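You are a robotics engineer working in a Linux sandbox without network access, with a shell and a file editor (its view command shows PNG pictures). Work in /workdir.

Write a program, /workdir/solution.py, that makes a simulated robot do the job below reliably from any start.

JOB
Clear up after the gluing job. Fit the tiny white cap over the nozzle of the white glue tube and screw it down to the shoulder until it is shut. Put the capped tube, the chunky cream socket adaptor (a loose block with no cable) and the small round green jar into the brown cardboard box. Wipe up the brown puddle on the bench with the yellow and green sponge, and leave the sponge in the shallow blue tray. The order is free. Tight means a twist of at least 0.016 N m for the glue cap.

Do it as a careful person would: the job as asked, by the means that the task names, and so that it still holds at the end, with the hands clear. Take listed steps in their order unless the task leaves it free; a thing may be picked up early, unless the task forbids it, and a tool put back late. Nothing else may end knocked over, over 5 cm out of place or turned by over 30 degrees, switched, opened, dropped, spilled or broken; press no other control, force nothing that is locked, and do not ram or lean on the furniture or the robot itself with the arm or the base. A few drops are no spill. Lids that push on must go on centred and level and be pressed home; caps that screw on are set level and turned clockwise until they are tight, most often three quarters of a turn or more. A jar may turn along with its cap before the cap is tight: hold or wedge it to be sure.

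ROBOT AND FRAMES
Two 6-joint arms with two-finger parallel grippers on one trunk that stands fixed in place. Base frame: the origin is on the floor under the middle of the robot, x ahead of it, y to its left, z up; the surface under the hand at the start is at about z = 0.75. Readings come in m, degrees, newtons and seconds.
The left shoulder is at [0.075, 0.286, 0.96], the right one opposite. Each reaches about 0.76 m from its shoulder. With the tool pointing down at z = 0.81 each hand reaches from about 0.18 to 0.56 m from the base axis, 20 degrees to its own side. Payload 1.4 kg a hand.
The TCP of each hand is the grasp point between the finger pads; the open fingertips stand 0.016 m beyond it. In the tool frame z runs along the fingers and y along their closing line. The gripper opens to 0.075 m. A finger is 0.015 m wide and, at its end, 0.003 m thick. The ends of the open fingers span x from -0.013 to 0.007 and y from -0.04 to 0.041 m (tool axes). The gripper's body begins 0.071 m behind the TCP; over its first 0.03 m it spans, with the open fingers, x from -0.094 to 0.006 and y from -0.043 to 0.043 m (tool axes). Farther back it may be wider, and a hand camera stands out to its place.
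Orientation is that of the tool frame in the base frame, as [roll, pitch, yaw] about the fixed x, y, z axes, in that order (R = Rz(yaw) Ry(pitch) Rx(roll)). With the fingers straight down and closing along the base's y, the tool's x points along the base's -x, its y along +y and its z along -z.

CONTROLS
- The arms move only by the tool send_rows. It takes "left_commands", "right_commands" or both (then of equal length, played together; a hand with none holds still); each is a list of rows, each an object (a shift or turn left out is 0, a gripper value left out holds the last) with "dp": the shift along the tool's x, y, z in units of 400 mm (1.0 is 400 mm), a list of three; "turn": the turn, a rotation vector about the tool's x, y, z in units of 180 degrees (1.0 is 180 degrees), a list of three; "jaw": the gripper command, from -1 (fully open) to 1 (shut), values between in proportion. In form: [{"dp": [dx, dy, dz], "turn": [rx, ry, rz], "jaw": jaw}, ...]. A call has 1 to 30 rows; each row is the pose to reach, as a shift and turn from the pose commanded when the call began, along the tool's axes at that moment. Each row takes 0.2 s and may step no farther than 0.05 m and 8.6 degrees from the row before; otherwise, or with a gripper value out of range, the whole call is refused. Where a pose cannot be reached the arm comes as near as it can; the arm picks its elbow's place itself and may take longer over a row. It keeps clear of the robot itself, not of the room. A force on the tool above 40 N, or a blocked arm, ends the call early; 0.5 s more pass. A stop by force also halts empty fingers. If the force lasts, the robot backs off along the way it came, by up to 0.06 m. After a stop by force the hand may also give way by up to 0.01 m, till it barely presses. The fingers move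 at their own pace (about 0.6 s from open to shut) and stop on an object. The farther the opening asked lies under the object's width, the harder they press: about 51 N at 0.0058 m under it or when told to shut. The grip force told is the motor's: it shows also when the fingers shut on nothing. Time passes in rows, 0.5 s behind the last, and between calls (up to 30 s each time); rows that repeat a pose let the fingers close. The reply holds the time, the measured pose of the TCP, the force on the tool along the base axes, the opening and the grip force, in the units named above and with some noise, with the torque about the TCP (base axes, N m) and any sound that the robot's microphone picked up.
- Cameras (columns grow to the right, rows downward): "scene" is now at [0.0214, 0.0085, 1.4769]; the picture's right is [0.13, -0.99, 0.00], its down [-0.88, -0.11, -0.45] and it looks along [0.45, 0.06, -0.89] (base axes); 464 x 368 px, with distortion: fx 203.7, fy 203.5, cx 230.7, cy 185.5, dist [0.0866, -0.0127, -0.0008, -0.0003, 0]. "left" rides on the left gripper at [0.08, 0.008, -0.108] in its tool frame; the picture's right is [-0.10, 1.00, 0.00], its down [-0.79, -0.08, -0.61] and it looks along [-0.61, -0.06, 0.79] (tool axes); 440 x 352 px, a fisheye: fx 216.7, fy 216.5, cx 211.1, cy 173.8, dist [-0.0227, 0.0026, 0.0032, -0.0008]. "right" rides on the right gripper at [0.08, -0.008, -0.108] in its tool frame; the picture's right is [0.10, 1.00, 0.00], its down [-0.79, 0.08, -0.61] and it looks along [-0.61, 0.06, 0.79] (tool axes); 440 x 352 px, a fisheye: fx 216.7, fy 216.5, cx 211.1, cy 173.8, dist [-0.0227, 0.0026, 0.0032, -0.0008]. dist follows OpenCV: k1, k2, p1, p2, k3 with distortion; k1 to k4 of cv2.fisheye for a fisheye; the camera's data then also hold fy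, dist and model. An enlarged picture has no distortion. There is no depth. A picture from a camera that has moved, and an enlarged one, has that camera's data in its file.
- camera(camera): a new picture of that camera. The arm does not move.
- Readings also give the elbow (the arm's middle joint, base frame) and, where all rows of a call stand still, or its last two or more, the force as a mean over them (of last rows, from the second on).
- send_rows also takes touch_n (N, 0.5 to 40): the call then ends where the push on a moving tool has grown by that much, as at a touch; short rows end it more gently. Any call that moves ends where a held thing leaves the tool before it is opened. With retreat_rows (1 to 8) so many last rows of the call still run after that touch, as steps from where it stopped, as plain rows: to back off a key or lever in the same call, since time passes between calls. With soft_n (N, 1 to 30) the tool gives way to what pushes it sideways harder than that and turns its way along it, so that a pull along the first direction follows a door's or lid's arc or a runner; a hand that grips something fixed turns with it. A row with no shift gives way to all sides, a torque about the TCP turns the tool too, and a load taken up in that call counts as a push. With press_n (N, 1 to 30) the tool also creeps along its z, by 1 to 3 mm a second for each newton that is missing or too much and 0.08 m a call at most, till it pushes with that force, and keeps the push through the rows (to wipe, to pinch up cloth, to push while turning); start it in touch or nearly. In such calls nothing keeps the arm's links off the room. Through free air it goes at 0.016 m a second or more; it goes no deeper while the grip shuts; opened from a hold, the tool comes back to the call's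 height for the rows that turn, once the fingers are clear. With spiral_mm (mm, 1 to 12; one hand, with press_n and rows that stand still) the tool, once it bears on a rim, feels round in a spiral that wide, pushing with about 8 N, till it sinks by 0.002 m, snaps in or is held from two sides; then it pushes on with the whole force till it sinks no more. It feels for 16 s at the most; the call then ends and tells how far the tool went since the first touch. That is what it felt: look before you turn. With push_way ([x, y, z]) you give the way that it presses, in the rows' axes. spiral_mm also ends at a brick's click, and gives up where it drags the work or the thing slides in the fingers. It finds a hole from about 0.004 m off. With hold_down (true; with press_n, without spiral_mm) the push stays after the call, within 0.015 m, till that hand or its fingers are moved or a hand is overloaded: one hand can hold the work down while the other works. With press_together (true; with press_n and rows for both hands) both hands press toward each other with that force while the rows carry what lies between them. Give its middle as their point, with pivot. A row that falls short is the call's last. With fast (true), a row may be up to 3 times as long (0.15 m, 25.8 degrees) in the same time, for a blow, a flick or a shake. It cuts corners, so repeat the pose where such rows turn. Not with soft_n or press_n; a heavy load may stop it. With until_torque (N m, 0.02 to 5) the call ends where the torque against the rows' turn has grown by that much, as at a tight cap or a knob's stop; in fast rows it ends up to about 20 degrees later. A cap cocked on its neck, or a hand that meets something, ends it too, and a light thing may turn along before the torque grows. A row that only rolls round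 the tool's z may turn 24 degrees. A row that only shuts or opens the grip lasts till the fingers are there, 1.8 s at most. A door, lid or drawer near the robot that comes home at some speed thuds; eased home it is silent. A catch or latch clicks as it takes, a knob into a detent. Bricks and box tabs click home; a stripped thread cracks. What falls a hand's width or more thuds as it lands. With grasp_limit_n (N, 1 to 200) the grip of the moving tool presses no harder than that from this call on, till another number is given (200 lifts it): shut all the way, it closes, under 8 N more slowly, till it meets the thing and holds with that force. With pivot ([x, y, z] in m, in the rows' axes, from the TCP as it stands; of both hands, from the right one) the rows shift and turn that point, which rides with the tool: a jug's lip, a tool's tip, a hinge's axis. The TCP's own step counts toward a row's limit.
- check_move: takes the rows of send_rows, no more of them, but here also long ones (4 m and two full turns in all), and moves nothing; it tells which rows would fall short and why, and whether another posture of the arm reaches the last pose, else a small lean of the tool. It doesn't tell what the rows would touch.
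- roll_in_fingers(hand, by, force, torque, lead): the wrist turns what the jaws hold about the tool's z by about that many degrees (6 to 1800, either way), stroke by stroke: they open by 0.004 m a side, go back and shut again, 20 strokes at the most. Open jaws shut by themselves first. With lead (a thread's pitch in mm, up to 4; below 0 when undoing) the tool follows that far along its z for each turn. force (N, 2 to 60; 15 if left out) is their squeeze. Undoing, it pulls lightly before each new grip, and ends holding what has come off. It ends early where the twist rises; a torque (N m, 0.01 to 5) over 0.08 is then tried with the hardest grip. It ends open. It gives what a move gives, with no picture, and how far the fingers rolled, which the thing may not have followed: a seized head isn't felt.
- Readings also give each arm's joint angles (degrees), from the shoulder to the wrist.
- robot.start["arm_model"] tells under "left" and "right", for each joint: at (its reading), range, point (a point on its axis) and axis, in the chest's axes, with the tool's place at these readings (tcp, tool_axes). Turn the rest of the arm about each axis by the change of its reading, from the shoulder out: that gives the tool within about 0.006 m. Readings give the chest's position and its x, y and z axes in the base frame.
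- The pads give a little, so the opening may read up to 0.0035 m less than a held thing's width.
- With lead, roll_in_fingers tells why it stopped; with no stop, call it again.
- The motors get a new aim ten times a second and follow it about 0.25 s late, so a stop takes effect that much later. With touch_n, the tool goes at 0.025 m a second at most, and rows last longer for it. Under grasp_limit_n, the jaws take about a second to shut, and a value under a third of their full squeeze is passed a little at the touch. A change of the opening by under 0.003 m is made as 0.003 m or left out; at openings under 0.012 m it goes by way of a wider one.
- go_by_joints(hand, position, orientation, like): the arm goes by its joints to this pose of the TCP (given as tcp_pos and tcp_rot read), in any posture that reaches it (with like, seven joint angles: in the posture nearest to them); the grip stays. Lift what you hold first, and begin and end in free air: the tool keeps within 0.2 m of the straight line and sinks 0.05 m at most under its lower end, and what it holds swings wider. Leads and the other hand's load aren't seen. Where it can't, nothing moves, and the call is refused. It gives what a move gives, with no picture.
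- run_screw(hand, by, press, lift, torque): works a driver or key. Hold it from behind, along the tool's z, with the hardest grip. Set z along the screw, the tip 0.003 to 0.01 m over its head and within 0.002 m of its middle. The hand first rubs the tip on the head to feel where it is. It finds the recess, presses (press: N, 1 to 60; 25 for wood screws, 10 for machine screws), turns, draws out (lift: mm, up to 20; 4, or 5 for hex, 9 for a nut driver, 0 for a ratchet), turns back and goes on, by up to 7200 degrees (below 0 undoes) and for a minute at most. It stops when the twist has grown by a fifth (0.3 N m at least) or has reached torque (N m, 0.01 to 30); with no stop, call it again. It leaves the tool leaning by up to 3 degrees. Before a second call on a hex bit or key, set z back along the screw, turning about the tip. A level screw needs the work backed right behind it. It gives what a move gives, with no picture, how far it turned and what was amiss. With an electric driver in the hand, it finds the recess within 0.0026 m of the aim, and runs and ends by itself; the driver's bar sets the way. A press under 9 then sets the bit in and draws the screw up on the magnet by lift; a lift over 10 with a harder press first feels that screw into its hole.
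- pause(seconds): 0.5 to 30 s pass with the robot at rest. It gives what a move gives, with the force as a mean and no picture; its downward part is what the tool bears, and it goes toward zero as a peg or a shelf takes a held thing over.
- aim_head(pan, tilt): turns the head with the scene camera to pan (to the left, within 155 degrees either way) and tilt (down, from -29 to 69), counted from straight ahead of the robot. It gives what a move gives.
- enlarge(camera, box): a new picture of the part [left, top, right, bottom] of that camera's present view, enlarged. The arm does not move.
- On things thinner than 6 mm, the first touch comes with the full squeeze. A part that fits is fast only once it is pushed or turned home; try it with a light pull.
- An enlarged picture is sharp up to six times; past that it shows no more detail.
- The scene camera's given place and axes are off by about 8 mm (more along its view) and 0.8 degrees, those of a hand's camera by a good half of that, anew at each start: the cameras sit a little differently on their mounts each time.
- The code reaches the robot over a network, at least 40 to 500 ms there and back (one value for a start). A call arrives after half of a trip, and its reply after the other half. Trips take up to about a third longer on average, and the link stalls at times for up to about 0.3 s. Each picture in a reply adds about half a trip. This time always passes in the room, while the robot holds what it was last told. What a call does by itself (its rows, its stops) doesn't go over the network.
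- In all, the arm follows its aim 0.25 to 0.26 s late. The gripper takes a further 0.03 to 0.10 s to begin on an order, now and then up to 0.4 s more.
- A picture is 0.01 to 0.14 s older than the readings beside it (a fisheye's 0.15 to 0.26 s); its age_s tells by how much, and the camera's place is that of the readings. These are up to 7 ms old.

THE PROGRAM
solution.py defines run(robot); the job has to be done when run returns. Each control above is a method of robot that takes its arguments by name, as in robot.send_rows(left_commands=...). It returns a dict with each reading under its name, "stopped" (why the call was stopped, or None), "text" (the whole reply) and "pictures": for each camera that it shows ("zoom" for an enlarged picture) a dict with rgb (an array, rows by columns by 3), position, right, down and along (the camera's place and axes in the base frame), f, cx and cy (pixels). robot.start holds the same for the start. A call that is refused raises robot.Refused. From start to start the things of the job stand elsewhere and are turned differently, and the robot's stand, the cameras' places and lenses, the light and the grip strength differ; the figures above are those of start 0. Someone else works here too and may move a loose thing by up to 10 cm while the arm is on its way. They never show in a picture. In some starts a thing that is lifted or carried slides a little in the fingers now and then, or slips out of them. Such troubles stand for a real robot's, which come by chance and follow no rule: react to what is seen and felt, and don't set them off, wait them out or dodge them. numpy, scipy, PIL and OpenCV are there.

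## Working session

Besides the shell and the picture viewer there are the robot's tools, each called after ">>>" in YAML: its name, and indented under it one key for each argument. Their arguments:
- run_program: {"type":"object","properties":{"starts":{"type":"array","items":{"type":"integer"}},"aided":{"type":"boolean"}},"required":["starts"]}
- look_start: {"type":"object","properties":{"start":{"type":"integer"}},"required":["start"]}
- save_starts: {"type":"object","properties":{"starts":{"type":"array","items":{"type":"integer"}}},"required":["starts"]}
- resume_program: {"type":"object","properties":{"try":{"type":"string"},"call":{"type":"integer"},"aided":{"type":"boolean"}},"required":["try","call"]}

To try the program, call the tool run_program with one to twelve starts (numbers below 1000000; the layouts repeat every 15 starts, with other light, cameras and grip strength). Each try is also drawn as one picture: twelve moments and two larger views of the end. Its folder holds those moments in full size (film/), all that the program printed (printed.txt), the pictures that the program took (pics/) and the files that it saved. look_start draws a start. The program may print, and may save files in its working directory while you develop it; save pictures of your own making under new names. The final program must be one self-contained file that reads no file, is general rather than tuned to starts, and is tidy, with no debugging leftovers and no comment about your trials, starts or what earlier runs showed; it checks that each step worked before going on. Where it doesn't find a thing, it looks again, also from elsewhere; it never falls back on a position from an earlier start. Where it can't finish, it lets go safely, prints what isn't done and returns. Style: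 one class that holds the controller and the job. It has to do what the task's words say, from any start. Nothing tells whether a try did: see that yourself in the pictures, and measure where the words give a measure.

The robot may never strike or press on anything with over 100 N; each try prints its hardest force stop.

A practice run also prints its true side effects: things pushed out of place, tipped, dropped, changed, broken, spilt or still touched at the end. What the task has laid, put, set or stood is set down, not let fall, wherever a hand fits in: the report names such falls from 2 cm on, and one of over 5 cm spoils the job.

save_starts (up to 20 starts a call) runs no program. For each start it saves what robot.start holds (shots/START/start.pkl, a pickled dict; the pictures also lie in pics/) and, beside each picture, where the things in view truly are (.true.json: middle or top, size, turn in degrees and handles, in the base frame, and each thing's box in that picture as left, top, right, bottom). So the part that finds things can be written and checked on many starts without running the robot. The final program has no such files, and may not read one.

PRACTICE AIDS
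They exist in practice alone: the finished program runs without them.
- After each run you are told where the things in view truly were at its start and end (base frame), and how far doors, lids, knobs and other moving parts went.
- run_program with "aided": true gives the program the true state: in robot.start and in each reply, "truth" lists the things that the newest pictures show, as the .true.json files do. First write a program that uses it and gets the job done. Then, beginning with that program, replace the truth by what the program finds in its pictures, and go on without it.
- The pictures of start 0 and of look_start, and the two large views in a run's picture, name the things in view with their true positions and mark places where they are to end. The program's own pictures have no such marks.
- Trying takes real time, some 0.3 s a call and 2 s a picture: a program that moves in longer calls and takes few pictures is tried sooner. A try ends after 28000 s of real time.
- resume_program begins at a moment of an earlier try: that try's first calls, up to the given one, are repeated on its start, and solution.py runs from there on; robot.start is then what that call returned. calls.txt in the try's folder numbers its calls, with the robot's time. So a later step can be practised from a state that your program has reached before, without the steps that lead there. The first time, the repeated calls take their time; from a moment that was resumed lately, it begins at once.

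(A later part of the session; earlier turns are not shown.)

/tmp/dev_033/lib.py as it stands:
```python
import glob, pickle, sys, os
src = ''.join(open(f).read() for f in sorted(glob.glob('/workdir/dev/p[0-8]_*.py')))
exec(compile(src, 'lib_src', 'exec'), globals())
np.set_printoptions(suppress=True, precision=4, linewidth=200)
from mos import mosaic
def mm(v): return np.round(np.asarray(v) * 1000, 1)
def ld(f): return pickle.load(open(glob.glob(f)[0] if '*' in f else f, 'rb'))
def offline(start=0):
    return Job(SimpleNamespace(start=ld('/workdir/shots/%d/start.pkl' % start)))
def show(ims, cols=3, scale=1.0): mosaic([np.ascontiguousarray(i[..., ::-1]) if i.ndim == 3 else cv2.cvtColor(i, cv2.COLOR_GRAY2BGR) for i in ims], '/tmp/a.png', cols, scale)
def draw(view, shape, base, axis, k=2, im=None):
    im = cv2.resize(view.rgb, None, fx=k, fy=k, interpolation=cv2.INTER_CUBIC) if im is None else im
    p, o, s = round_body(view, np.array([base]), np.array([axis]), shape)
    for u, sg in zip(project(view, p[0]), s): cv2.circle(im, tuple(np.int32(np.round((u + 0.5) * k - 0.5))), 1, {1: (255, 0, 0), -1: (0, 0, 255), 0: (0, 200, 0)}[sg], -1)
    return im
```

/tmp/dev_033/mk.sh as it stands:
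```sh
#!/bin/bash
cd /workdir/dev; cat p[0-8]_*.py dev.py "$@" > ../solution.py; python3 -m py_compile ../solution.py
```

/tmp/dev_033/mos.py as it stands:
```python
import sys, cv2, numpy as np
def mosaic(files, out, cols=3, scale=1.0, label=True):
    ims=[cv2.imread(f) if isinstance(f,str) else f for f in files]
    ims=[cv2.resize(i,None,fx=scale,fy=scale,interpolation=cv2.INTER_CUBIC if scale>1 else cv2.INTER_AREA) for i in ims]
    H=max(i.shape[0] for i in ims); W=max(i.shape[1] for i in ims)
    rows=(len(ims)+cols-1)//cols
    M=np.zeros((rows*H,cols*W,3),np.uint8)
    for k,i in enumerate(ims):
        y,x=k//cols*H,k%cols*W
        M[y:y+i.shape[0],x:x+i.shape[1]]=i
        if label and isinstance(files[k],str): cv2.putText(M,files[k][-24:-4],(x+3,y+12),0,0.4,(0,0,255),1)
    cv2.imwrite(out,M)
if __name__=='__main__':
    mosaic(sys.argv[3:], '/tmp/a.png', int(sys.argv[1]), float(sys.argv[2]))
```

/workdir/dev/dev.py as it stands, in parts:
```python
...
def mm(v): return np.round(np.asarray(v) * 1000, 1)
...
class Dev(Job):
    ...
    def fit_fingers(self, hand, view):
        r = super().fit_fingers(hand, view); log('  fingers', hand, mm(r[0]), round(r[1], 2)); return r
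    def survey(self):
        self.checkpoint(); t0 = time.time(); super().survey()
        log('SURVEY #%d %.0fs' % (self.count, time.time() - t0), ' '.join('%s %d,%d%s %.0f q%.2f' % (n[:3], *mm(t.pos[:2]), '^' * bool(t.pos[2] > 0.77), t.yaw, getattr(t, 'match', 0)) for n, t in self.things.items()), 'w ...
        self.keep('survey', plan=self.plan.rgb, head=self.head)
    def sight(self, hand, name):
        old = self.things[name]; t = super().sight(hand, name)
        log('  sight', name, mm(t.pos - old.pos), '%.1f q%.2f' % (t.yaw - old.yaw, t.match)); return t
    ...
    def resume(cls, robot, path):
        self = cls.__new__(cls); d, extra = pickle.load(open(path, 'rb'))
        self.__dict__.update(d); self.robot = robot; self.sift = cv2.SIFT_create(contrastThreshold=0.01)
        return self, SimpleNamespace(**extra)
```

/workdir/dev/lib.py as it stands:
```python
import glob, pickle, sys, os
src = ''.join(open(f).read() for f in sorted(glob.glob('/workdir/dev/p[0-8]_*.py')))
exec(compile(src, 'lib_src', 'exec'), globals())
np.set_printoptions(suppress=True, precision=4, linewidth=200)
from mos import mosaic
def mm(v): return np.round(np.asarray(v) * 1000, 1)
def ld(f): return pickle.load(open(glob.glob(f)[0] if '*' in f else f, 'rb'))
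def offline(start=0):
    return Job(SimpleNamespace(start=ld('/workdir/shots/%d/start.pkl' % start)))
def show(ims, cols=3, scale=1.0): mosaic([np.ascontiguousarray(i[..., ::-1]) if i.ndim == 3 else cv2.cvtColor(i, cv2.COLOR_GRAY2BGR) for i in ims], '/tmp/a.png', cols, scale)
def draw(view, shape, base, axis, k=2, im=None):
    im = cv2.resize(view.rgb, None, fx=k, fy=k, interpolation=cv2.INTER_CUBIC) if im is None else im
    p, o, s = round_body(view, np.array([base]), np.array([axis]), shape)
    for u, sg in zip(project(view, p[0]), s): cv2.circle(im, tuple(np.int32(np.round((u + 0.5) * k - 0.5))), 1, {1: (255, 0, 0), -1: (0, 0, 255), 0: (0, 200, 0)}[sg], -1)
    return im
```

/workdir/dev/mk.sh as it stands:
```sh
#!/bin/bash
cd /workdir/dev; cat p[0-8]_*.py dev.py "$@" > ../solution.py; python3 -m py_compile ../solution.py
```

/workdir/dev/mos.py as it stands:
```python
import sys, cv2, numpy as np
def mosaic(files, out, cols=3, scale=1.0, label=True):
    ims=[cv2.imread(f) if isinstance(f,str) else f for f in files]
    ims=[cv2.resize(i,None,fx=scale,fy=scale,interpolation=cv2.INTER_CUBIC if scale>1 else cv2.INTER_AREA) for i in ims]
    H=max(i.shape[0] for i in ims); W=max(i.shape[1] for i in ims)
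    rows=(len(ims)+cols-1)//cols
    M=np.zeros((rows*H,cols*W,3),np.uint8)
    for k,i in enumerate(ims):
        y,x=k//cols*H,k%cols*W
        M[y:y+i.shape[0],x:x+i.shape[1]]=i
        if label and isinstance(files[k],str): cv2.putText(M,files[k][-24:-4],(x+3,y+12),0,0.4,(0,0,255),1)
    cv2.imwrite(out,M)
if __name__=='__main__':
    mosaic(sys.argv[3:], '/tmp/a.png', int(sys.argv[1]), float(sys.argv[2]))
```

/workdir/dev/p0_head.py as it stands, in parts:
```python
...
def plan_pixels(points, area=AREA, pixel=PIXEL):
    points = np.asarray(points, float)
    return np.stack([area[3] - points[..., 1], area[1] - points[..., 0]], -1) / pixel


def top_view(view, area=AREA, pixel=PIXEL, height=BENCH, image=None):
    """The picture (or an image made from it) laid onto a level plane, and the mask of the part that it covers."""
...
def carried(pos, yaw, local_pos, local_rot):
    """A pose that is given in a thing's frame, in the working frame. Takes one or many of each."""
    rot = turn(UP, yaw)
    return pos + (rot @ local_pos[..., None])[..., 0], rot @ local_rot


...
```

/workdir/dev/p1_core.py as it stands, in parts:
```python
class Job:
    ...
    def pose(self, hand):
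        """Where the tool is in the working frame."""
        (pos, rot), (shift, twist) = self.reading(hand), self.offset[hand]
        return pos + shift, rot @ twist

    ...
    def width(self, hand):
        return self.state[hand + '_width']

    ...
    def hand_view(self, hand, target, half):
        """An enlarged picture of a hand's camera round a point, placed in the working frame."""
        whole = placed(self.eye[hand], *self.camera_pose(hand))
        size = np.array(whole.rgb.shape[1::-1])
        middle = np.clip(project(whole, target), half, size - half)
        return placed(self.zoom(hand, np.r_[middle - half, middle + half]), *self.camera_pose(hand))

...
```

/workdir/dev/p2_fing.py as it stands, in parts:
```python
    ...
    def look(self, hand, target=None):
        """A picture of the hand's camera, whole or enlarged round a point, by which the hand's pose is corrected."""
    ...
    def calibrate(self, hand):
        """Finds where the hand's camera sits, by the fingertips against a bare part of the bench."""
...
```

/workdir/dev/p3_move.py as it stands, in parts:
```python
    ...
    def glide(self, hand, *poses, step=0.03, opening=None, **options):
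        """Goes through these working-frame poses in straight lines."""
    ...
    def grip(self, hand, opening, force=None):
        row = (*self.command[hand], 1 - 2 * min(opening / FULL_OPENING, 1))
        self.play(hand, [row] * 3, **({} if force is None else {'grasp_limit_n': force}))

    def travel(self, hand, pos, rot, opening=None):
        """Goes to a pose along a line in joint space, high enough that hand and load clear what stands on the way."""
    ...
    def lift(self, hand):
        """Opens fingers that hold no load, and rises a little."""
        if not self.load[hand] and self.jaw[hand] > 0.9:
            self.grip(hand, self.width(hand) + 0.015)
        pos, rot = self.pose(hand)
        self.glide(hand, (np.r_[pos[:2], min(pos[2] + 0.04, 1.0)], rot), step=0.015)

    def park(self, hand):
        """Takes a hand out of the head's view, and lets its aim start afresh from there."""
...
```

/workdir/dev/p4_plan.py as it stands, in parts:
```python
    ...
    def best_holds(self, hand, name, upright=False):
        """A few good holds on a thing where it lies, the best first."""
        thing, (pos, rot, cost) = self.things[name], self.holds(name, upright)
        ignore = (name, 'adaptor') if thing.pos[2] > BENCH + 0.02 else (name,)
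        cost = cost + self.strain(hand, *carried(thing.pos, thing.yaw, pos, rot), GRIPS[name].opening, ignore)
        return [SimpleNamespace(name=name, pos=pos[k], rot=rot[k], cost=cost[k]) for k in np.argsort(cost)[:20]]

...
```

>>> resume_program:
  try: "041_start32"
  call: 183

```text
start 32: the program ran to its end; ended at 291 s after 10 calls; force stops 0; side effects: none; picture: runs/042_start32/film.png
truly, at the start (base frame, m): screen glue tube middle [0.5, -0.058, 0.796], turned 89.0 degrees; box for repaired phones middle [0.44, 0.312, 0.78], turned 7.0 degrees; cream socket adaptor middle [0.5, -0.064, 0.769], turned 90.0 degrees; flux jar middle [0.52, 0.07, 0.762], turned 90.0 degrees; sponge middle [0.408, -0.319, 0.766]; parts tray top [0.52, -0.29, 0.751], turned 88.0 degrees; green flux lid middle [0.52, 0.07, 0.771], turned 90.0 degrees; parts tray middle [0.52, -0.29, 0.759], turned 90.0 degrees; yellow screwdriver middle [0.613, -0.178, 0.756], turned 87.0 degrees; hot air heat knob middle [0.569, -0.402, 0.808], turned to -0.0 degrees (shut -120.0, open 120.0); hot air station flex middle [0.613, -0.032, 0.757]; hot air station plug middle [0.61, 0.2, 0.783], turned 90.0 degrees; red screwdriver middle [0.636, -0.188, 0.756], turned 98.0 degrees
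truly, at the end (base frame, m): screen glue tube middle [0.466, -0.219, 0.758], turned -174.0 degrees; box for repaired phones middle [0.433, 0.388, 0.78], turned 6.0 degrees; cream socket adaptor middle [0.5, -0.064, 0.769], turned 90.0 degrees; flux jar middle [0.52, 0.07, 0.762], turned 90.0 degrees; sponge middle [0.53, -0.298, 0.768]; parts tray top [0.527, -0.297, 0.751], turned 86.0 degrees; glue cap middle [0.527, -0.212, 0.766], turned 97.0 degrees; parts tray middle [0.527, -0.297, 0.759], turned 88.0 degrees; yellow screwdriver middle [0.613, -0.178, 0.756], turned 87.0 degrees; red screwdriver middle [0.636, -0.188, 0.756], turned 98.0 degrees; hot air heat knob middle [0.569, -0.402, 0.808], turned to -0.0 degrees (shut -120.0, open 120.0); hot air station flex middle [0.613, -0.032, 0.757]; green flux lid middle [0.52, 0.07, 0.771], turned 90.0 degrees; hot air station middle [0.645, -0.416, 0.817], turned -90.0 degrees; hot air handpiece middle [0.684, -0.338, 0.795], turned -180.0 degrees; hot air cradle middle [0.693, -0.338, 0.78], turned 90.0 degrees
truly, parts that move: hot air heat knob turns from -120 (shut) to 120 (open) degrees: -0 at the start, -0 to -0 on the way, -0 at the end
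{'left_width': 0.0294, 'left_gripper_force': 17.0, 'left_ft_force': [-0.1, -1.8, -2.1], 'left_ft_torque': [0.05, -0.12, -0.02], 'right_ft_torque': [-0.01, 0.08, 0.07]}
{'left_width': 0.0294, 'left_gripper_force': 16.4, 'left_ft_force': [0.8, -1.0, -1.4], 'stopped': None}
{'left_width': 0.0, 'left_gripper_force': 0.1, 'left_ft_force': [-0.5, -0.3, -0.4], 'stopped': None}
{'left_width': 0.0, 'left_gripper_force': 0.0, 'left_ft_force': [1.8, -3.3, -2.9], 'stopped': None}
{'right_width': 0.0129, 'left_width': 0.0, 'left_gripper_force': 0.0, 'left_ft_force': [1.5, -1.5, -1.3], 'stopped': 'stopped in row 1 (left hand): the held thing left the tool; the commanded pose is now the measured one'}
{'right_width': 0.0157, 'left_width': 0.0, 'left_gripper_force': 0.0, 'left_ft_force': [-0.2, -0.7, 0.3], 'stopped': None}
{'right_width': 0.0199, 'left_width': 0.0, 'left_gripper_force': 0.2, 'left_ft_force': [0.8, 0.6, -0.2], 'stopped': None}
{'right_width': 0.0238, 'left_width': 0.0, 'left_gripper_force': 0.1, 'left_ft_force': [-0.6, -0.7, 0.2], 'stopped': None}
{'right_width': 0.0277, 'left_width': 0.0, 'left_gripper_force': 0.0, 'left_ft_force': [0.0, -0.3, 0.6], 'stopped': None}
```

```bash
cd /workdir/dev; grep checkpoint ../runs/041_start31/log.txt | head -5; cat > e14.py <<'E'
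def run(robot):
    job = Dev.resume(robot, '/workdir/runs/041_start31/cp128.pkl')[0]
    job.survey(); job.calibrate('left'); h = 'left'
    hold = job.best_holds(h, 'tube', True)[0]; thing = job.things['tube']
    pos, rot = carried(thing.pos, thing.yaw, hold.pos, hold.rot)
    job.travel(h, pos + UP * 0.04, rot, 0.045); thing = job.sight(h, 'tube')
    for along in (0.005, 0.015, 0.025):
        pos, rot = carried(thing.pos, thing.yaw, np.array([along, 0, 0.016]), hold.rot)
        job.glide(h, (pos + UP * 0.015, rot), opening=0.042, step=0.01)
        out = []
        for dz in (10, 8, 6, 4, 2, 0, -2, -4, -7):
            job.glide(h, (pos + UP * dz / 1000, rot), step=0.004)
            z0 = job.pose(h)[0][2]; fz = job.state['left_ft_force'][2]
            job.grip(h, 0, 6)
            out.append('%.1f/%.1f(%.0f):%.1f' % (z0 * 1000 - 750, job.pose(h)[0][2] * 1000 - 750, fz, job.width(h) * 1000))
            job.grip(h, 0.042)
        print(along, ' '.join(out))
E
./mk.sh e14.py
```

```text
checkpoint 45
checkpoint 73
checkpoint 125
checkpoint 171
checkpoint 218
```

>>> resume_program:
  try: "041_start31"
  call: 128

```text
start 31: the program crashed; ended at 237 s after 0 calls; force stops 0; side effects: none; picture: runs/043_start31/film.png
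truly, at the start (base frame, m): screen glue tube middle [0.5, -0.109, 0.796], turned 89.0 degrees; box for repaired phones middle [0.427, 0.289, 0.78], turned 19.0 degrees; cream socket adaptor middle [0.5, -0.114, 0.769], turned 90.0 degrees; flux jar middle [0.52, 0.02, 0.762], turned 90.0 degrees; sponge middle [0.352, -0.317, 0.766]; parts tray top [0.42, -0.443, 0.751], turned 147.0 degrees; parts tray middle [0.42, -0.443, 0.759], turned 149.0 degrees; green flux lid middle [0.52, 0.02, 0.771], turned 90.0 degrees; hot air heat knob middle [0.569, -0.452, 0.808], turned to -0.0 degrees (shut -120.0, open 120.0); yellow screwdriver middle [0.613, -0.228, 0.756], turned 87.0 degrees; hot air station plug middle [0.61, 0.15, 0.783], turned 90.0 degrees; red screwdriver middle [0.636, -0.238, 0.756], turned 98.0 degrees; hot air station flex middle [0.613, -0.082, 0.757]; hot air station middle [0.645, -0.466, 0.817], turned -90.0 degrees; grey phone battery middle [0.645, 0.0, 0.753], turned 172.0 degrees
truly, at the end (base frame, m): screen glue tube middle [0.372, -0.035, 0.758], turned 89.0 degrees; box for repaired phones middle [0.427, 0.289, 0.78], turned 19.0 degrees; cream socket adaptor middle [0.501, -0.114, 0.769], turned 90.0 degrees; flux jar middle [0.52, 0.02, 0.762], turned 90.0 degrees; sponge middle [0.418, -0.444, 0.768]; parts tray top [0.42, -0.443, 0.751], turned 147.0 degrees; parts tray middle [0.42, -0.443, 0.759], turned 149.0 degrees; hot air heat knob middle [0.569, -0.452, 0.808], turned to -0.0 degrees (shut -120.0, open 120.0); soldering station plug middle [0.61, 0.441, 0.783], turned 90.0 degrees
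truly, parts that move: hot air heat knob turns from -120 (shut) to 120 (open) degrees: -0 at the start, -0 to -0 on the way, -0 at the end; iron heat knob turns from -120 (shut) to 120 (open) degrees: 0 at the start, 0 to 0 on the way, 0 at the end
Traceback (most recent call last):
  File "solution.py", line 1470, in run
    job = Dev.resume(robot, '/workdir/runs/041_start31/cp128.pkl')[0]
          ~~~~~~~~~~^^^^^^^^^^^^^^^^^^^^^^^^^^^^^^^^^^^^^^^^^^^^^^
  File "solution.py", line 1466, in resume
    self = cls.__new__(cls); d, extra = pickle.load(open(path, 'rb'))
                                                    ~~~~^^^^^^^^^^^^
FileNotFoundError: [Errno 2] No such file or directory: '/workdir/runs/041_start31/cp128.pkl'
```

```bash
cd /workdir/dev; sed -i 's/cp128/cp125/' e14.py; ./mk.sh e14.py
```

```text
(no output)
```

>>> resume_program:
  try: "041_start31"
  call: 125

```text
start 31: the program ran to its end; ended at 400 s after 100 calls; force stops 0; side effects: none; picture: runs/044_start31/film.png
truly, at the start (base frame, m): screen glue tube middle [0.5, -0.109, 0.796], turned 89.0 degrees; box for repaired phones middle [0.427, 0.289, 0.78], turned 19.0 degrees; cream socket adaptor middle [0.5, -0.114, 0.769], turned 90.0 degrees; flux jar middle [0.52, 0.02, 0.762], turned 90.0 degrees; sponge middle [0.352, -0.317, 0.766]; parts tray top [0.42, -0.443, 0.751], turned 147.0 degrees; parts tray middle [0.42, -0.443, 0.759], turned 149.0 degrees; green flux lid middle [0.52, 0.02, 0.771], turned 90.0 degrees; hot air heat knob middle [0.569, -0.452, 0.808], turned to -0.0 degrees (shut -120.0, open 120.0); yellow screwdriver middle [0.613, -0.228, 0.756], turned 87.0 degrees; hot air station plug middle [0.61, 0.15, 0.783], turned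 90.0 degrees; red screwdriver middle [0.636, -0.238, 0.756], turned 98.0 degrees; hot air station flex middle [0.613, -0.082, 0.757]; hot air station middle [0.645, -0.466, 0.817], turned -90.0 degrees; grey phone battery middle [0.645, 0.0, 0.753], turned 172.0 degrees
truly, at the end (base frame, m): screen glue tube middle [0.372, -0.035, 0.758], turned 89.0 degrees; box for repaired phones middle [0.427, 0.289, 0.78], turned 19.0 degrees; cream socket adaptor middle [0.501, -0.114, 0.769], turned 90.0 degrees; flux jar middle [0.52, 0.02, 0.762], turned 90.0 degrees; sponge middle [0.418, -0.444, 0.768]; parts tray top [0.42, -0.443, 0.751], turned 147.0 degrees; green flux lid middle [0.52, 0.02, 0.771], turned 90.0 degrees; glue cap middle [0.5, -0.22, 0.76], turned 90.0 degrees; hot air station flex middle [0.613, -0.082, 0.757]; grey phone battery middle [0.645, 0.0, 0.753], turned 172.0 degrees; yellow screwdriver middle [0.613, -0.228, 0.756], turned 87.0 degrees; parts tray middle [0.42, -0.443, 0.759], turned 149.0 degrees; hot air station plug middle [0.61, 0.15, 0.783], turned 90.0 degrees; red screwdriver middle [0.636, -0.238, 0.756], turned 98.0 degrees; blue phone battery middle [0.705, -0.025, 0.753], turned -160.0 degrees; charging hub plug middle [0.61, 0.247, 0.783], turned 90.0 degrees
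truly, parts that move: hot air heat knob turns from -120 (shut) to 120 (open) degrees: -0 at the start, -0 to -0 on the way, -0 at the end; iron heat knob turns from -120 (shut) to 120 (open) degrees: 0 at the start, 0 to 0 on the way, 0 at the end; hot air switch turns from 12 (shut) to -12 (open) degrees: 12 at the start, 12 to 12 on the way, 12 at the end
0.005 28.2/29.7(1):0.0 24.7/25.2(1):27.6 23.9/19.8(2):31.3 20.1/20.2(1):30.9 17.1/17.4(-1):31.5 15.2/15.0(1):30.9 15.2/14.4(2):31.2 12.3/12.0(2):31.5 11.6/11.6(4):31.6
0.015 30.2/33.2(2):3.6 26.0/24.4(1):27.6 22.0/20.2(-1):30.0 19.5/20.2(0):29.9 19.3/15.4(2):30.2 16.1/16.3(1):29.9 13.0/12.4(-0):29.8 12.1/12.5(1):29.8 11.8/11.6(3):29.6
0.025 29.7/25.3(2):26.7 24.5/23.3(-1):28.3 22.1/22.2(1):27.9 18.0/20.7(-1):28.3 18.7/18.1(1):28.1 17.5/14.1(0):28.5 13.6/13.9(1):28.1 12.7/13.0(0):28.3 11.8/12.0(2):28.3
```

```bash
cd /workdir/dev; cat > e15.py <<'E'
def run(robot):
    job = Dev(robot); job.survey()
    for h in HANDS:
        try: job.calibrate(h)
        except RuntimeError as e: print(h, e); job.park(h); continue
        pos, rot = job.pose(h); out = []
        for w in (0.02, 0.035, 0.07):
            job.grip(h, w); s, q = job.fit_fingers(h, job.hand_view(h, job.pose(h)[0], 75)); out.append('%s' % mm(s))
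        job.grip(h, 0.04)
        job.glide(h, (np.r_[pos[:2], BENCH + 0.035], DOWN), step=0.01); job.look(h, np.r_[pos[:2], BENCH])
        zs = []
        for z in (0.02, 0.012, 0.006, 0.002):
            job.glide(h, (np.r_[pos[:2], BENCH + z], DOWN), step=0.004); zs.append('%.1f(%.0f)' % (job.pose(h)[0][2] * 1000 - 750, job.state[h + '_ft_force'][2]))
        print(h, ' '.join(out), 'z', ' '.join(zs), 'head z', round(job.head.pos[2], 4))
        job.lift(h); job.park(h)
E
./mk.sh e15.py
```

```text
(no output)
```

>>> run_program:
  starts: [31,32,34,11,42]

```text
start 31: the program ran to its end; ended at 89 s after 63 calls; force stops 0; side effects: sponge was laid on the spill, not wiped over it; picture: runs/045_start31/film.png
truly, at the start (base frame, m): screen glue tube middle [0.5, -0.109, 0.796], turned 89.0 degrees; box for repaired phones middle [0.427, 0.289, 0.78], turned 19.0 degrees; cream socket adaptor middle [0.5, -0.114, 0.769], turned 90.0 degrees; flux jar middle [0.52, 0.02, 0.762], turned 90.0 degrees; sponge middle [0.352, -0.317, 0.766]; parts tray top [0.42, -0.443, 0.751], turned 147.0 degrees; parts tray middle [0.42, -0.443, 0.759], turned 149.0 degrees; green flux lid middle [0.52, 0.02, 0.771], turned 90.0 degrees; hot air heat knob middle [0.569, -0.452, 0.808], turned to -0.0 degrees (shut -120.0, open 120.0); yellow screwdriver middle [0.613, -0.228, 0.756], turned 87.0 degrees; hot air station plug middle [0.61, 0.15, 0.783], turned 90.0 degrees; red screwdriver middle [0.636, -0.238, 0.756], turned 98.0 degrees; hot air station flex middle [0.613, -0.082, 0.757]; hot air station middle [0.645, -0.466, 0.817], turned -90.0 degrees; grey phone battery middle [0.645, 0.0, 0.753], turned 172.0 degrees
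truly, at the end (base frame, m): screen glue tube middle [0.5, -0.109, 0.796], turned 89.0 degrees; box for repaired phones middle [0.427, 0.289, 0.78], turned 19.0 degrees; cream socket adaptor middle [0.5, -0.114, 0.769], turned 90.0 degrees; flux jar middle [0.52, 0.02, 0.762], turned 90.0 degrees; sponge middle [0.352, -0.317, 0.766]; parts tray top [0.42, -0.443, 0.751], turned 147.0 degrees; parts tray middle [0.42, -0.443, 0.759], turned 149.0 degrees; hot air heat knob middle [0.569, -0.452, 0.808], turned to -0.0 degrees (shut -120.0, open 120.0); soldering station plug middle [0.61, 0.441, 0.783], turned 90.0 degrees
truly, parts that move: hot air heat knob turns from -120 (shut) to 120 (open) degrees: -0 at the start, -0 to -0 on the way, -0 at the end; hot air switch turns from 12 (shut) to -12 (open) degrees: 12 at the start, 12 to 12 on the way, 12 at the end
left [ 1.2  0.1 -1.8] [ 0.3 -0.  -0.5] [-0.8 -0.1  1.2] z 22.1(2) 12.5(2) 12.0(4) 11.8(6) head z 1.483
right [ 1.1 -0.1 -1.8] [ 0.4  0.  -0.6] [-0.5  0.1  0.8] z 19.5(1) 11.7(2) 11.3(4) 11.2(5) head z 1.483

start 32: the program ran to its end; ended at 95 s after 63 calls; force stops 0; side effects: sponge was laid on the spill, not wiped over it; picture: runs/045_start32/film.png
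truly, at the start (base frame, m): screen glue tube middle [0.5, -0.058, 0.796], turned 89.0 degrees; box for repaired phones middle [0.44, 0.312, 0.78], turned 7.0 degrees; cream socket adaptor middle [0.5, -0.064, 0.769], turned 90.0 degrees; flux jar middle [0.52, 0.07, 0.762], turned 90.0 degrees; sponge middle [0.408, -0.319, 0.766]; parts tray top [0.52, -0.29, 0.751], turned 88.0 degrees; green flux lid middle [0.52, 0.07, 0.771], turned 90.0 degrees; parts tray middle [0.52, -0.29, 0.759], turned 90.0 degrees; yellow screwdriver middle [0.613, -0.178, 0.756], turned 87.0 degrees; hot air heat knob middle [0.569, -0.402, 0.808], turned to -0.0 degrees (shut -120.0, open 120.0); hot air station flex middle [0.613, -0.032, 0.757]; hot air station plug middle [0.61, 0.2, 0.783], turned 90.0 degrees; red screwdriver middle [0.636, -0.188, 0.756], turned 98.0 degrees
truly, at the end (base frame, m): screen glue tube middle [0.5, -0.058, 0.796], turned 89.0 degrees; box for repaired phones middle [0.44, 0.312, 0.78], turned 7.0 degrees; cream socket adaptor middle [0.5, -0.064, 0.769], turned 90.0 degrees; flux jar middle [0.52, 0.07, 0.762], turned 90.0 degrees; sponge middle [0.408, -0.319, 0.766]; parts tray top [0.52, -0.29, 0.751], turned 88.0 degrees; hot air heat knob middle [0.569, -0.402, 0.808], turned to -0.0 degrees (shut -120.0, open 120.0); parts tray middle [0.52, -0.29, 0.759], turned 90.0 degrees; soldering station plug middle [0.61, 0.491, 0.783], turned 90.0 degrees
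truly, parts that move: hot air heat knob turns from -120 (shut) to 120 (open) degrees: -0 at the start, -0 to -0 on the way, -0 at the end; hot air switch turns from 12 (shut) to -12 (open) degrees: 12 at the start, 12 to 12 on the way, 12 at the end
left [ 1.   0.1 -1.7] [ 0.3 -0.  -0.5] [-0.6 -0.1  0.9] z 20.9(-0) 12.9(1) 10.9(4) 10.6(5) head z 1.4783
right [ 0.6 -0.1 -1. ] [ 0.2 -0.  -0.5] [-0.5  0.   0.8] z 21.6(2) 13.8(2) 10.3(3) 10.2(4) head z 1.4783

start 34: the program ran to its end; ended at 115 s after 63 calls; force stops 0; side effects: sponge was laid on the spill, not wiped over it; picture: runs/045_start34/film.png
truly, at the start (base frame, m): screen glue tube middle [0.5, -0.109, 0.796], turned 89.0 degrees; box for repaired phones middle [0.427, 0.25, 0.78], turned -78.0 degrees; cream socket adaptor middle [0.5, -0.114, 0.769], turned 90.0 degrees; flux jar middle [0.52, 0.02, 0.762], turned 90.0 degrees; sponge middle [0.41, -0.3, 0.766]; parts tray top [0.409, -0.42, 0.751], turned 15.0 degrees; parts tray middle [0.409, -0.42, 0.759], turned 17.0 degrees; green flux lid middle [0.52, 0.02, 0.771], turned 90.0 degrees; hot air heat knob middle [0.569, -0.452, 0.808], turned to -0.0 degrees (shut -120.0, open 120.0); yellow screwdriver middle [0.613, -0.228, 0.756], turned 87.0 degrees; red screwdriver middle [0.636, -0.238, 0.756], turned 98.0 degrees; hot air station middle [0.645, -0.466, 0.817], turned -90.0 degrees; hot air station plug middle [0.61, 0.15, 0.783], turned 90.0 degrees; hot air station flex middle [0.613, -0.082, 0.757]; hot air handpiece middle [0.684, -0.388, 0.795], turned -180.0 degrees; hot air cradle middle [0.693, -0.388, 0.78], turned 90.0 degrees
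truly, at the end (base frame, m): screen glue tube middle [0.5, -0.109, 0.796], turned 89.0 degrees; box for repaired phones middle [0.427, 0.25, 0.78], turned -78.0 degrees; cream socket adaptor middle [0.5, -0.114, 0.769], turned 90.0 degrees; flux jar middle [0.52, 0.02, 0.762], turned 90.0 degrees; sponge middle [0.41, -0.3, 0.766]; parts tray top [0.409, -0.42, 0.751], turned 15.0 degrees; parts tray middle [0.409, -0.42, 0.759], turned 17.0 degrees; hot air heat knob middle [0.569, -0.452, 0.808], turned to -0.0 degrees (shut -120.0, open 120.0); soldering station plug middle [0.61, 0.441, 0.783], turned 90.0 degrees; black phone charger middle [0.61, 0.344, 0.792], turned 90.0 degrees
truly, parts that move: hot air heat knob turns from -120 (shut) to 120 (open) degrees: -0 at the start, -0 to -0 on the way, -0 at the end; hot air switch turns from 12 (shut) to -12 (open) degrees: 12 at the start, 12 to 12 on the way, 12 at the end
left [ 1.3  0.1 -2.1] [-0.1 -0.   0.2] [-0.8 -0.1  1.2] z 21.0(2) 14.1(4) 14.0(5) 13.8(6) head z 1.4831
right [ 1.5 -0.1 -2.5] [ 0.2 -0.  -0.4] [-0.7  0.1  1. ] z 20.8(2) 14.3(1) 13.1(4) 12.9(6) head z 1.4831

start 11: the program ran to its end; ended at 94 s after 63 calls; force stops 0; side effects: sponge was laid on the spill, not wiped over it; picture: runs/045_start11/film.png
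truly, at the start (base frame, m): screen glue tube middle [0.45, -0.059, 0.796], turned 89.0 degrees; box for repaired phones middle [0.386, 0.237, 0.78], turned -121.0 degrees; cream socket adaptor middle [0.45, -0.064, 0.769], turned 90.0 degrees; flux jar middle [0.47, 0.07, 0.762], turned 90.0 degrees; sponge middle [0.289, -0.311, 0.766]; parts tray top [0.429, -0.399, 0.751], turned 58.0 degrees; green flux lid middle [0.47, 0.07, 0.771], turned 90.0 degrees; parts tray middle [0.429, -0.399, 0.759], turned 60.0 degrees; hot air heat knob middle [0.519, -0.402, 0.808], turned to -0.0 degrees (shut -120.0, open 120.0); yellow screwdriver middle [0.563, -0.178, 0.756], turned 87.0 degrees; hot air switch middle [0.524, -0.445, 0.807], turned to 12.0 degrees (shut 12.0, open -12.0); red screwdriver middle [0.586, -0.188, 0.756], turned 98.0 degrees; hot air station middle [0.595, -0.416, 0.817], turned -90.0 degrees; hot air station flex middle [0.563, -0.032, 0.757]; hot air station plug middle [0.56, 0.2, 0.783], turned 90.0 degrees; hot air handpiece middle [0.634, -0.338, 0.795], turned -180.0 degrees
truly, at the end (base frame, m): screen glue tube middle [0.45, -0.059, 0.796], turned 89.0 degrees; box for repaired phones middle [0.386, 0.237, 0.78], turned -121.0 degrees; cream socket adaptor middle [0.45, -0.064, 0.769], turned 90.0 degrees; flux jar middle [0.47, 0.07, 0.762], turned 90.0 degrees; sponge middle [0.289, -0.311, 0.766]; parts tray top [0.429, -0.399, 0.751], turned 58.0 degrees; parts tray middle [0.429, -0.399, 0.759], turned 60.0 degrees; hot air heat knob middle [0.519, -0.402, 0.808], turned to -0.0 degrees (shut -120.0, open 120.0); soldering station plug middle [0.56, 0.491, 0.783], turned 90.0 degrees; black phone charger middle [0.56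, 0.394, 0.792], turned 90.0 degrees; hot air station middle [0.595, -0.416, 0.817], turned -90.0 degrees; charging hub plug middle [0.56, 0.297, 0.783], turned 90.0 degrees
truly, parts that move: hot air heat knob turns from -120 (shut) to 120 (open) degrees: -0 at the start, -0 to -0 on the way, -0 at the end; hot air switch turns from 12 (shut) to -12 (open) degrees: 12 at the start, 12 to 12 on the way, 12 at the end; soldering station switch turns from 12 (shut) to -12 (open) degrees: 12 at the start, 12 to 12 on the way, 12 at the end
left [ 1.5  0.1 -2.4] [ 0.5  0.1 -0.9] [-0.3  0.   0.5] z 21.1(1) 15.9(4) 15.7(5) 15.6(7) head z 1.4829
right [ 1.2 -0.1 -2. ] [ 0.5 -0.  -0.7] [-0.3 -0.   0.5] z 21.2(2) 15.3(4) 15.0(5) 14.8(6) head z 1.4829

start 42: the program ran to its end; ended at 78 s after 57 calls; force stops 0; side effects: sponge was laid on the spill, not wiped over it; picture: runs/045_start42/film.png
truly, at the start (base frame, m): screen glue tube middle [0.45, -0.109, 0.796], turned 89.0 degrees; box for repaired phones middle [0.344, 0.188, 0.78], turned 70.0 degrees; cream socket adaptor middle [0.45, -0.114, 0.769], turned 90.0 degrees; flux jar middle [0.47, 0.02, 0.762], turned 90.0 degrees; sponge middle [0.337, -0.417, 0.766]; parts tray top [0.47, -0.34, 0.751], turned 88.0 degrees; green flux lid middle [0.47, 0.02, 0.771], turned 90.0 degrees; parts tray middle [0.47, -0.34, 0.759], turned 90.0 degrees; hot air heat knob middle [0.519, -0.452, 0.808], turned to -0.0 degrees (shut -120.0, open 120.0); yellow screwdriver middle [0.563, -0.228, 0.756], turned 87.0 degrees; hot air station plug middle [0.56, 0.15, 0.783], turned 90.0 degrees; red screwdriver middle [0.586, -0.238, 0.756], turned 98.0 degrees; hot air station flex middle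 [0.563, -0.082, 0.757]; hot air station middle [0.595, -0.466, 0.817], turned -90.0 degrees; grey phone battery middle [0.595, 0.0, 0.753], turned 172.0 degrees; charging hub plug middle [0.56, 0.247, 0.783], turned 90.0 degrees
truly, at the end (base frame, m): screen glue tube middle [0.45, -0.109, 0.796], turned 89.0 degrees; box for repaired phones middle [0.344, 0.188, 0.78], turned 70.0 degrees; cream socket adaptor middle [0.45, -0.114, 0.769], turned 90.0 degrees; flux jar middle [0.47, 0.02, 0.762], turned 90.0 degrees; sponge middle [0.337, -0.417, 0.766]; parts tray top [0.47, -0.34, 0.751], turned 88.0 degrees; hot air heat knob middle [0.519, -0.452, 0.808], turned to -0.0 degrees (shut -120.0, open 120.0); parts tray middle [0.47, -0.34, 0.759], turned 90.0 degrees; soldering station plug middle [0.56, 0.441, 0.783], turned 90.0 degrees; black phone charger middle [0.56, 0.344, 0.792], turned 90.0 degrees; hot air station middle [0.595, -0.466, 0.817], turned -90.0 degrees; iron heat knob middle [0.557, 0.634, 0.78], turned to 0.0 degrees (shut -120.0, open 120.0)
truly, parts that move: hot air heat knob turns from -120 (shut) to 120 (open) degrees: -0 at the start, -0 to -0 on the way, -0 at the end; iron heat knob turns from -120 (shut) to 120 (open) degrees: 0 at the start, 0 to 0 on the way, 0 at the end; hot air switch turns from 12 (shut) to -12 (open) degrees: 12 at the start, 12 to 12 on the way, 12 at the end; soldering station switch turns from 12 (shut) to -12 (open) degrees: 12 at the start, 12 to 12 on the way, 12 at the end
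left the left hand could not be located
right [ 0.7 -0.  -1.1] [ 0.4 -0.  -0.7] [-0.6  0.   0.8] z 22.6(1) 16.9(3) 16.5(5) 16.1(8) head z 1.4832
```

```bash
cd /workdir/dev; ls ../runs/041_start42/k* | tr '\n' ' ' | sed 's#../runs/041_start42/##g' | cut -c1-400; python3 - <<'E'
from lib import *
fs=sorted(glob.glob('/workdir/runs/041_start42/k*_l.pkl'))[:3]
ims=[]
s=ld(sorted(glob.glob('/workdir/runs/041_start42/k*_survey.pkl'))[2])
for f in fs:
    k=ld(f); print(f[-12:], mm(k['pose']['left'][0])); im,seen=top_view(k['view'])
    a=plan_pixels([0.56,0.2,0]).astype(int); b=plan_pixels([0.2,-0.16,0]).astype(int)
    ims.append(im[a[1]:b[1],a[0]:b[0]])
ims=[ld(fs[0])['view'].rgb,ims[0],s['plan'][a[1]:b[1],a[0]:b[0]]]
show(ims,3,1)
E
```

```text
k009_survey.pkl k015_r.pkl k019_r.pkl k022_r.pkl k030_r.pkl k038_r.pkl k050_survey.pkl k054_r.pkl k057_r.pkl k066_r.pkl k076_survey.pkl k082_l.pkl k088_l.pkl k094_l.pkl k102_survey.pkl k108_l.pkl k114_l.pkl k120_l.pkl k128_survey.pkl k132_r.pkl k136_r.pkl k145_l.pkl k151_l.pkl k157_l.pkl k165_survey.pkl k171_l.pkl k177_l.pkl k183_l.pkl k191_survey.pkl k197_l.pkl k203_l.pkl k209_l.pkl 
2/k082_l.pkl [460.4 460.3 810.8]
2/k088_l.pkl [459.4 420.2 809. ]
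2/k094_l.pkl [440.6 500.3 810.1]
```

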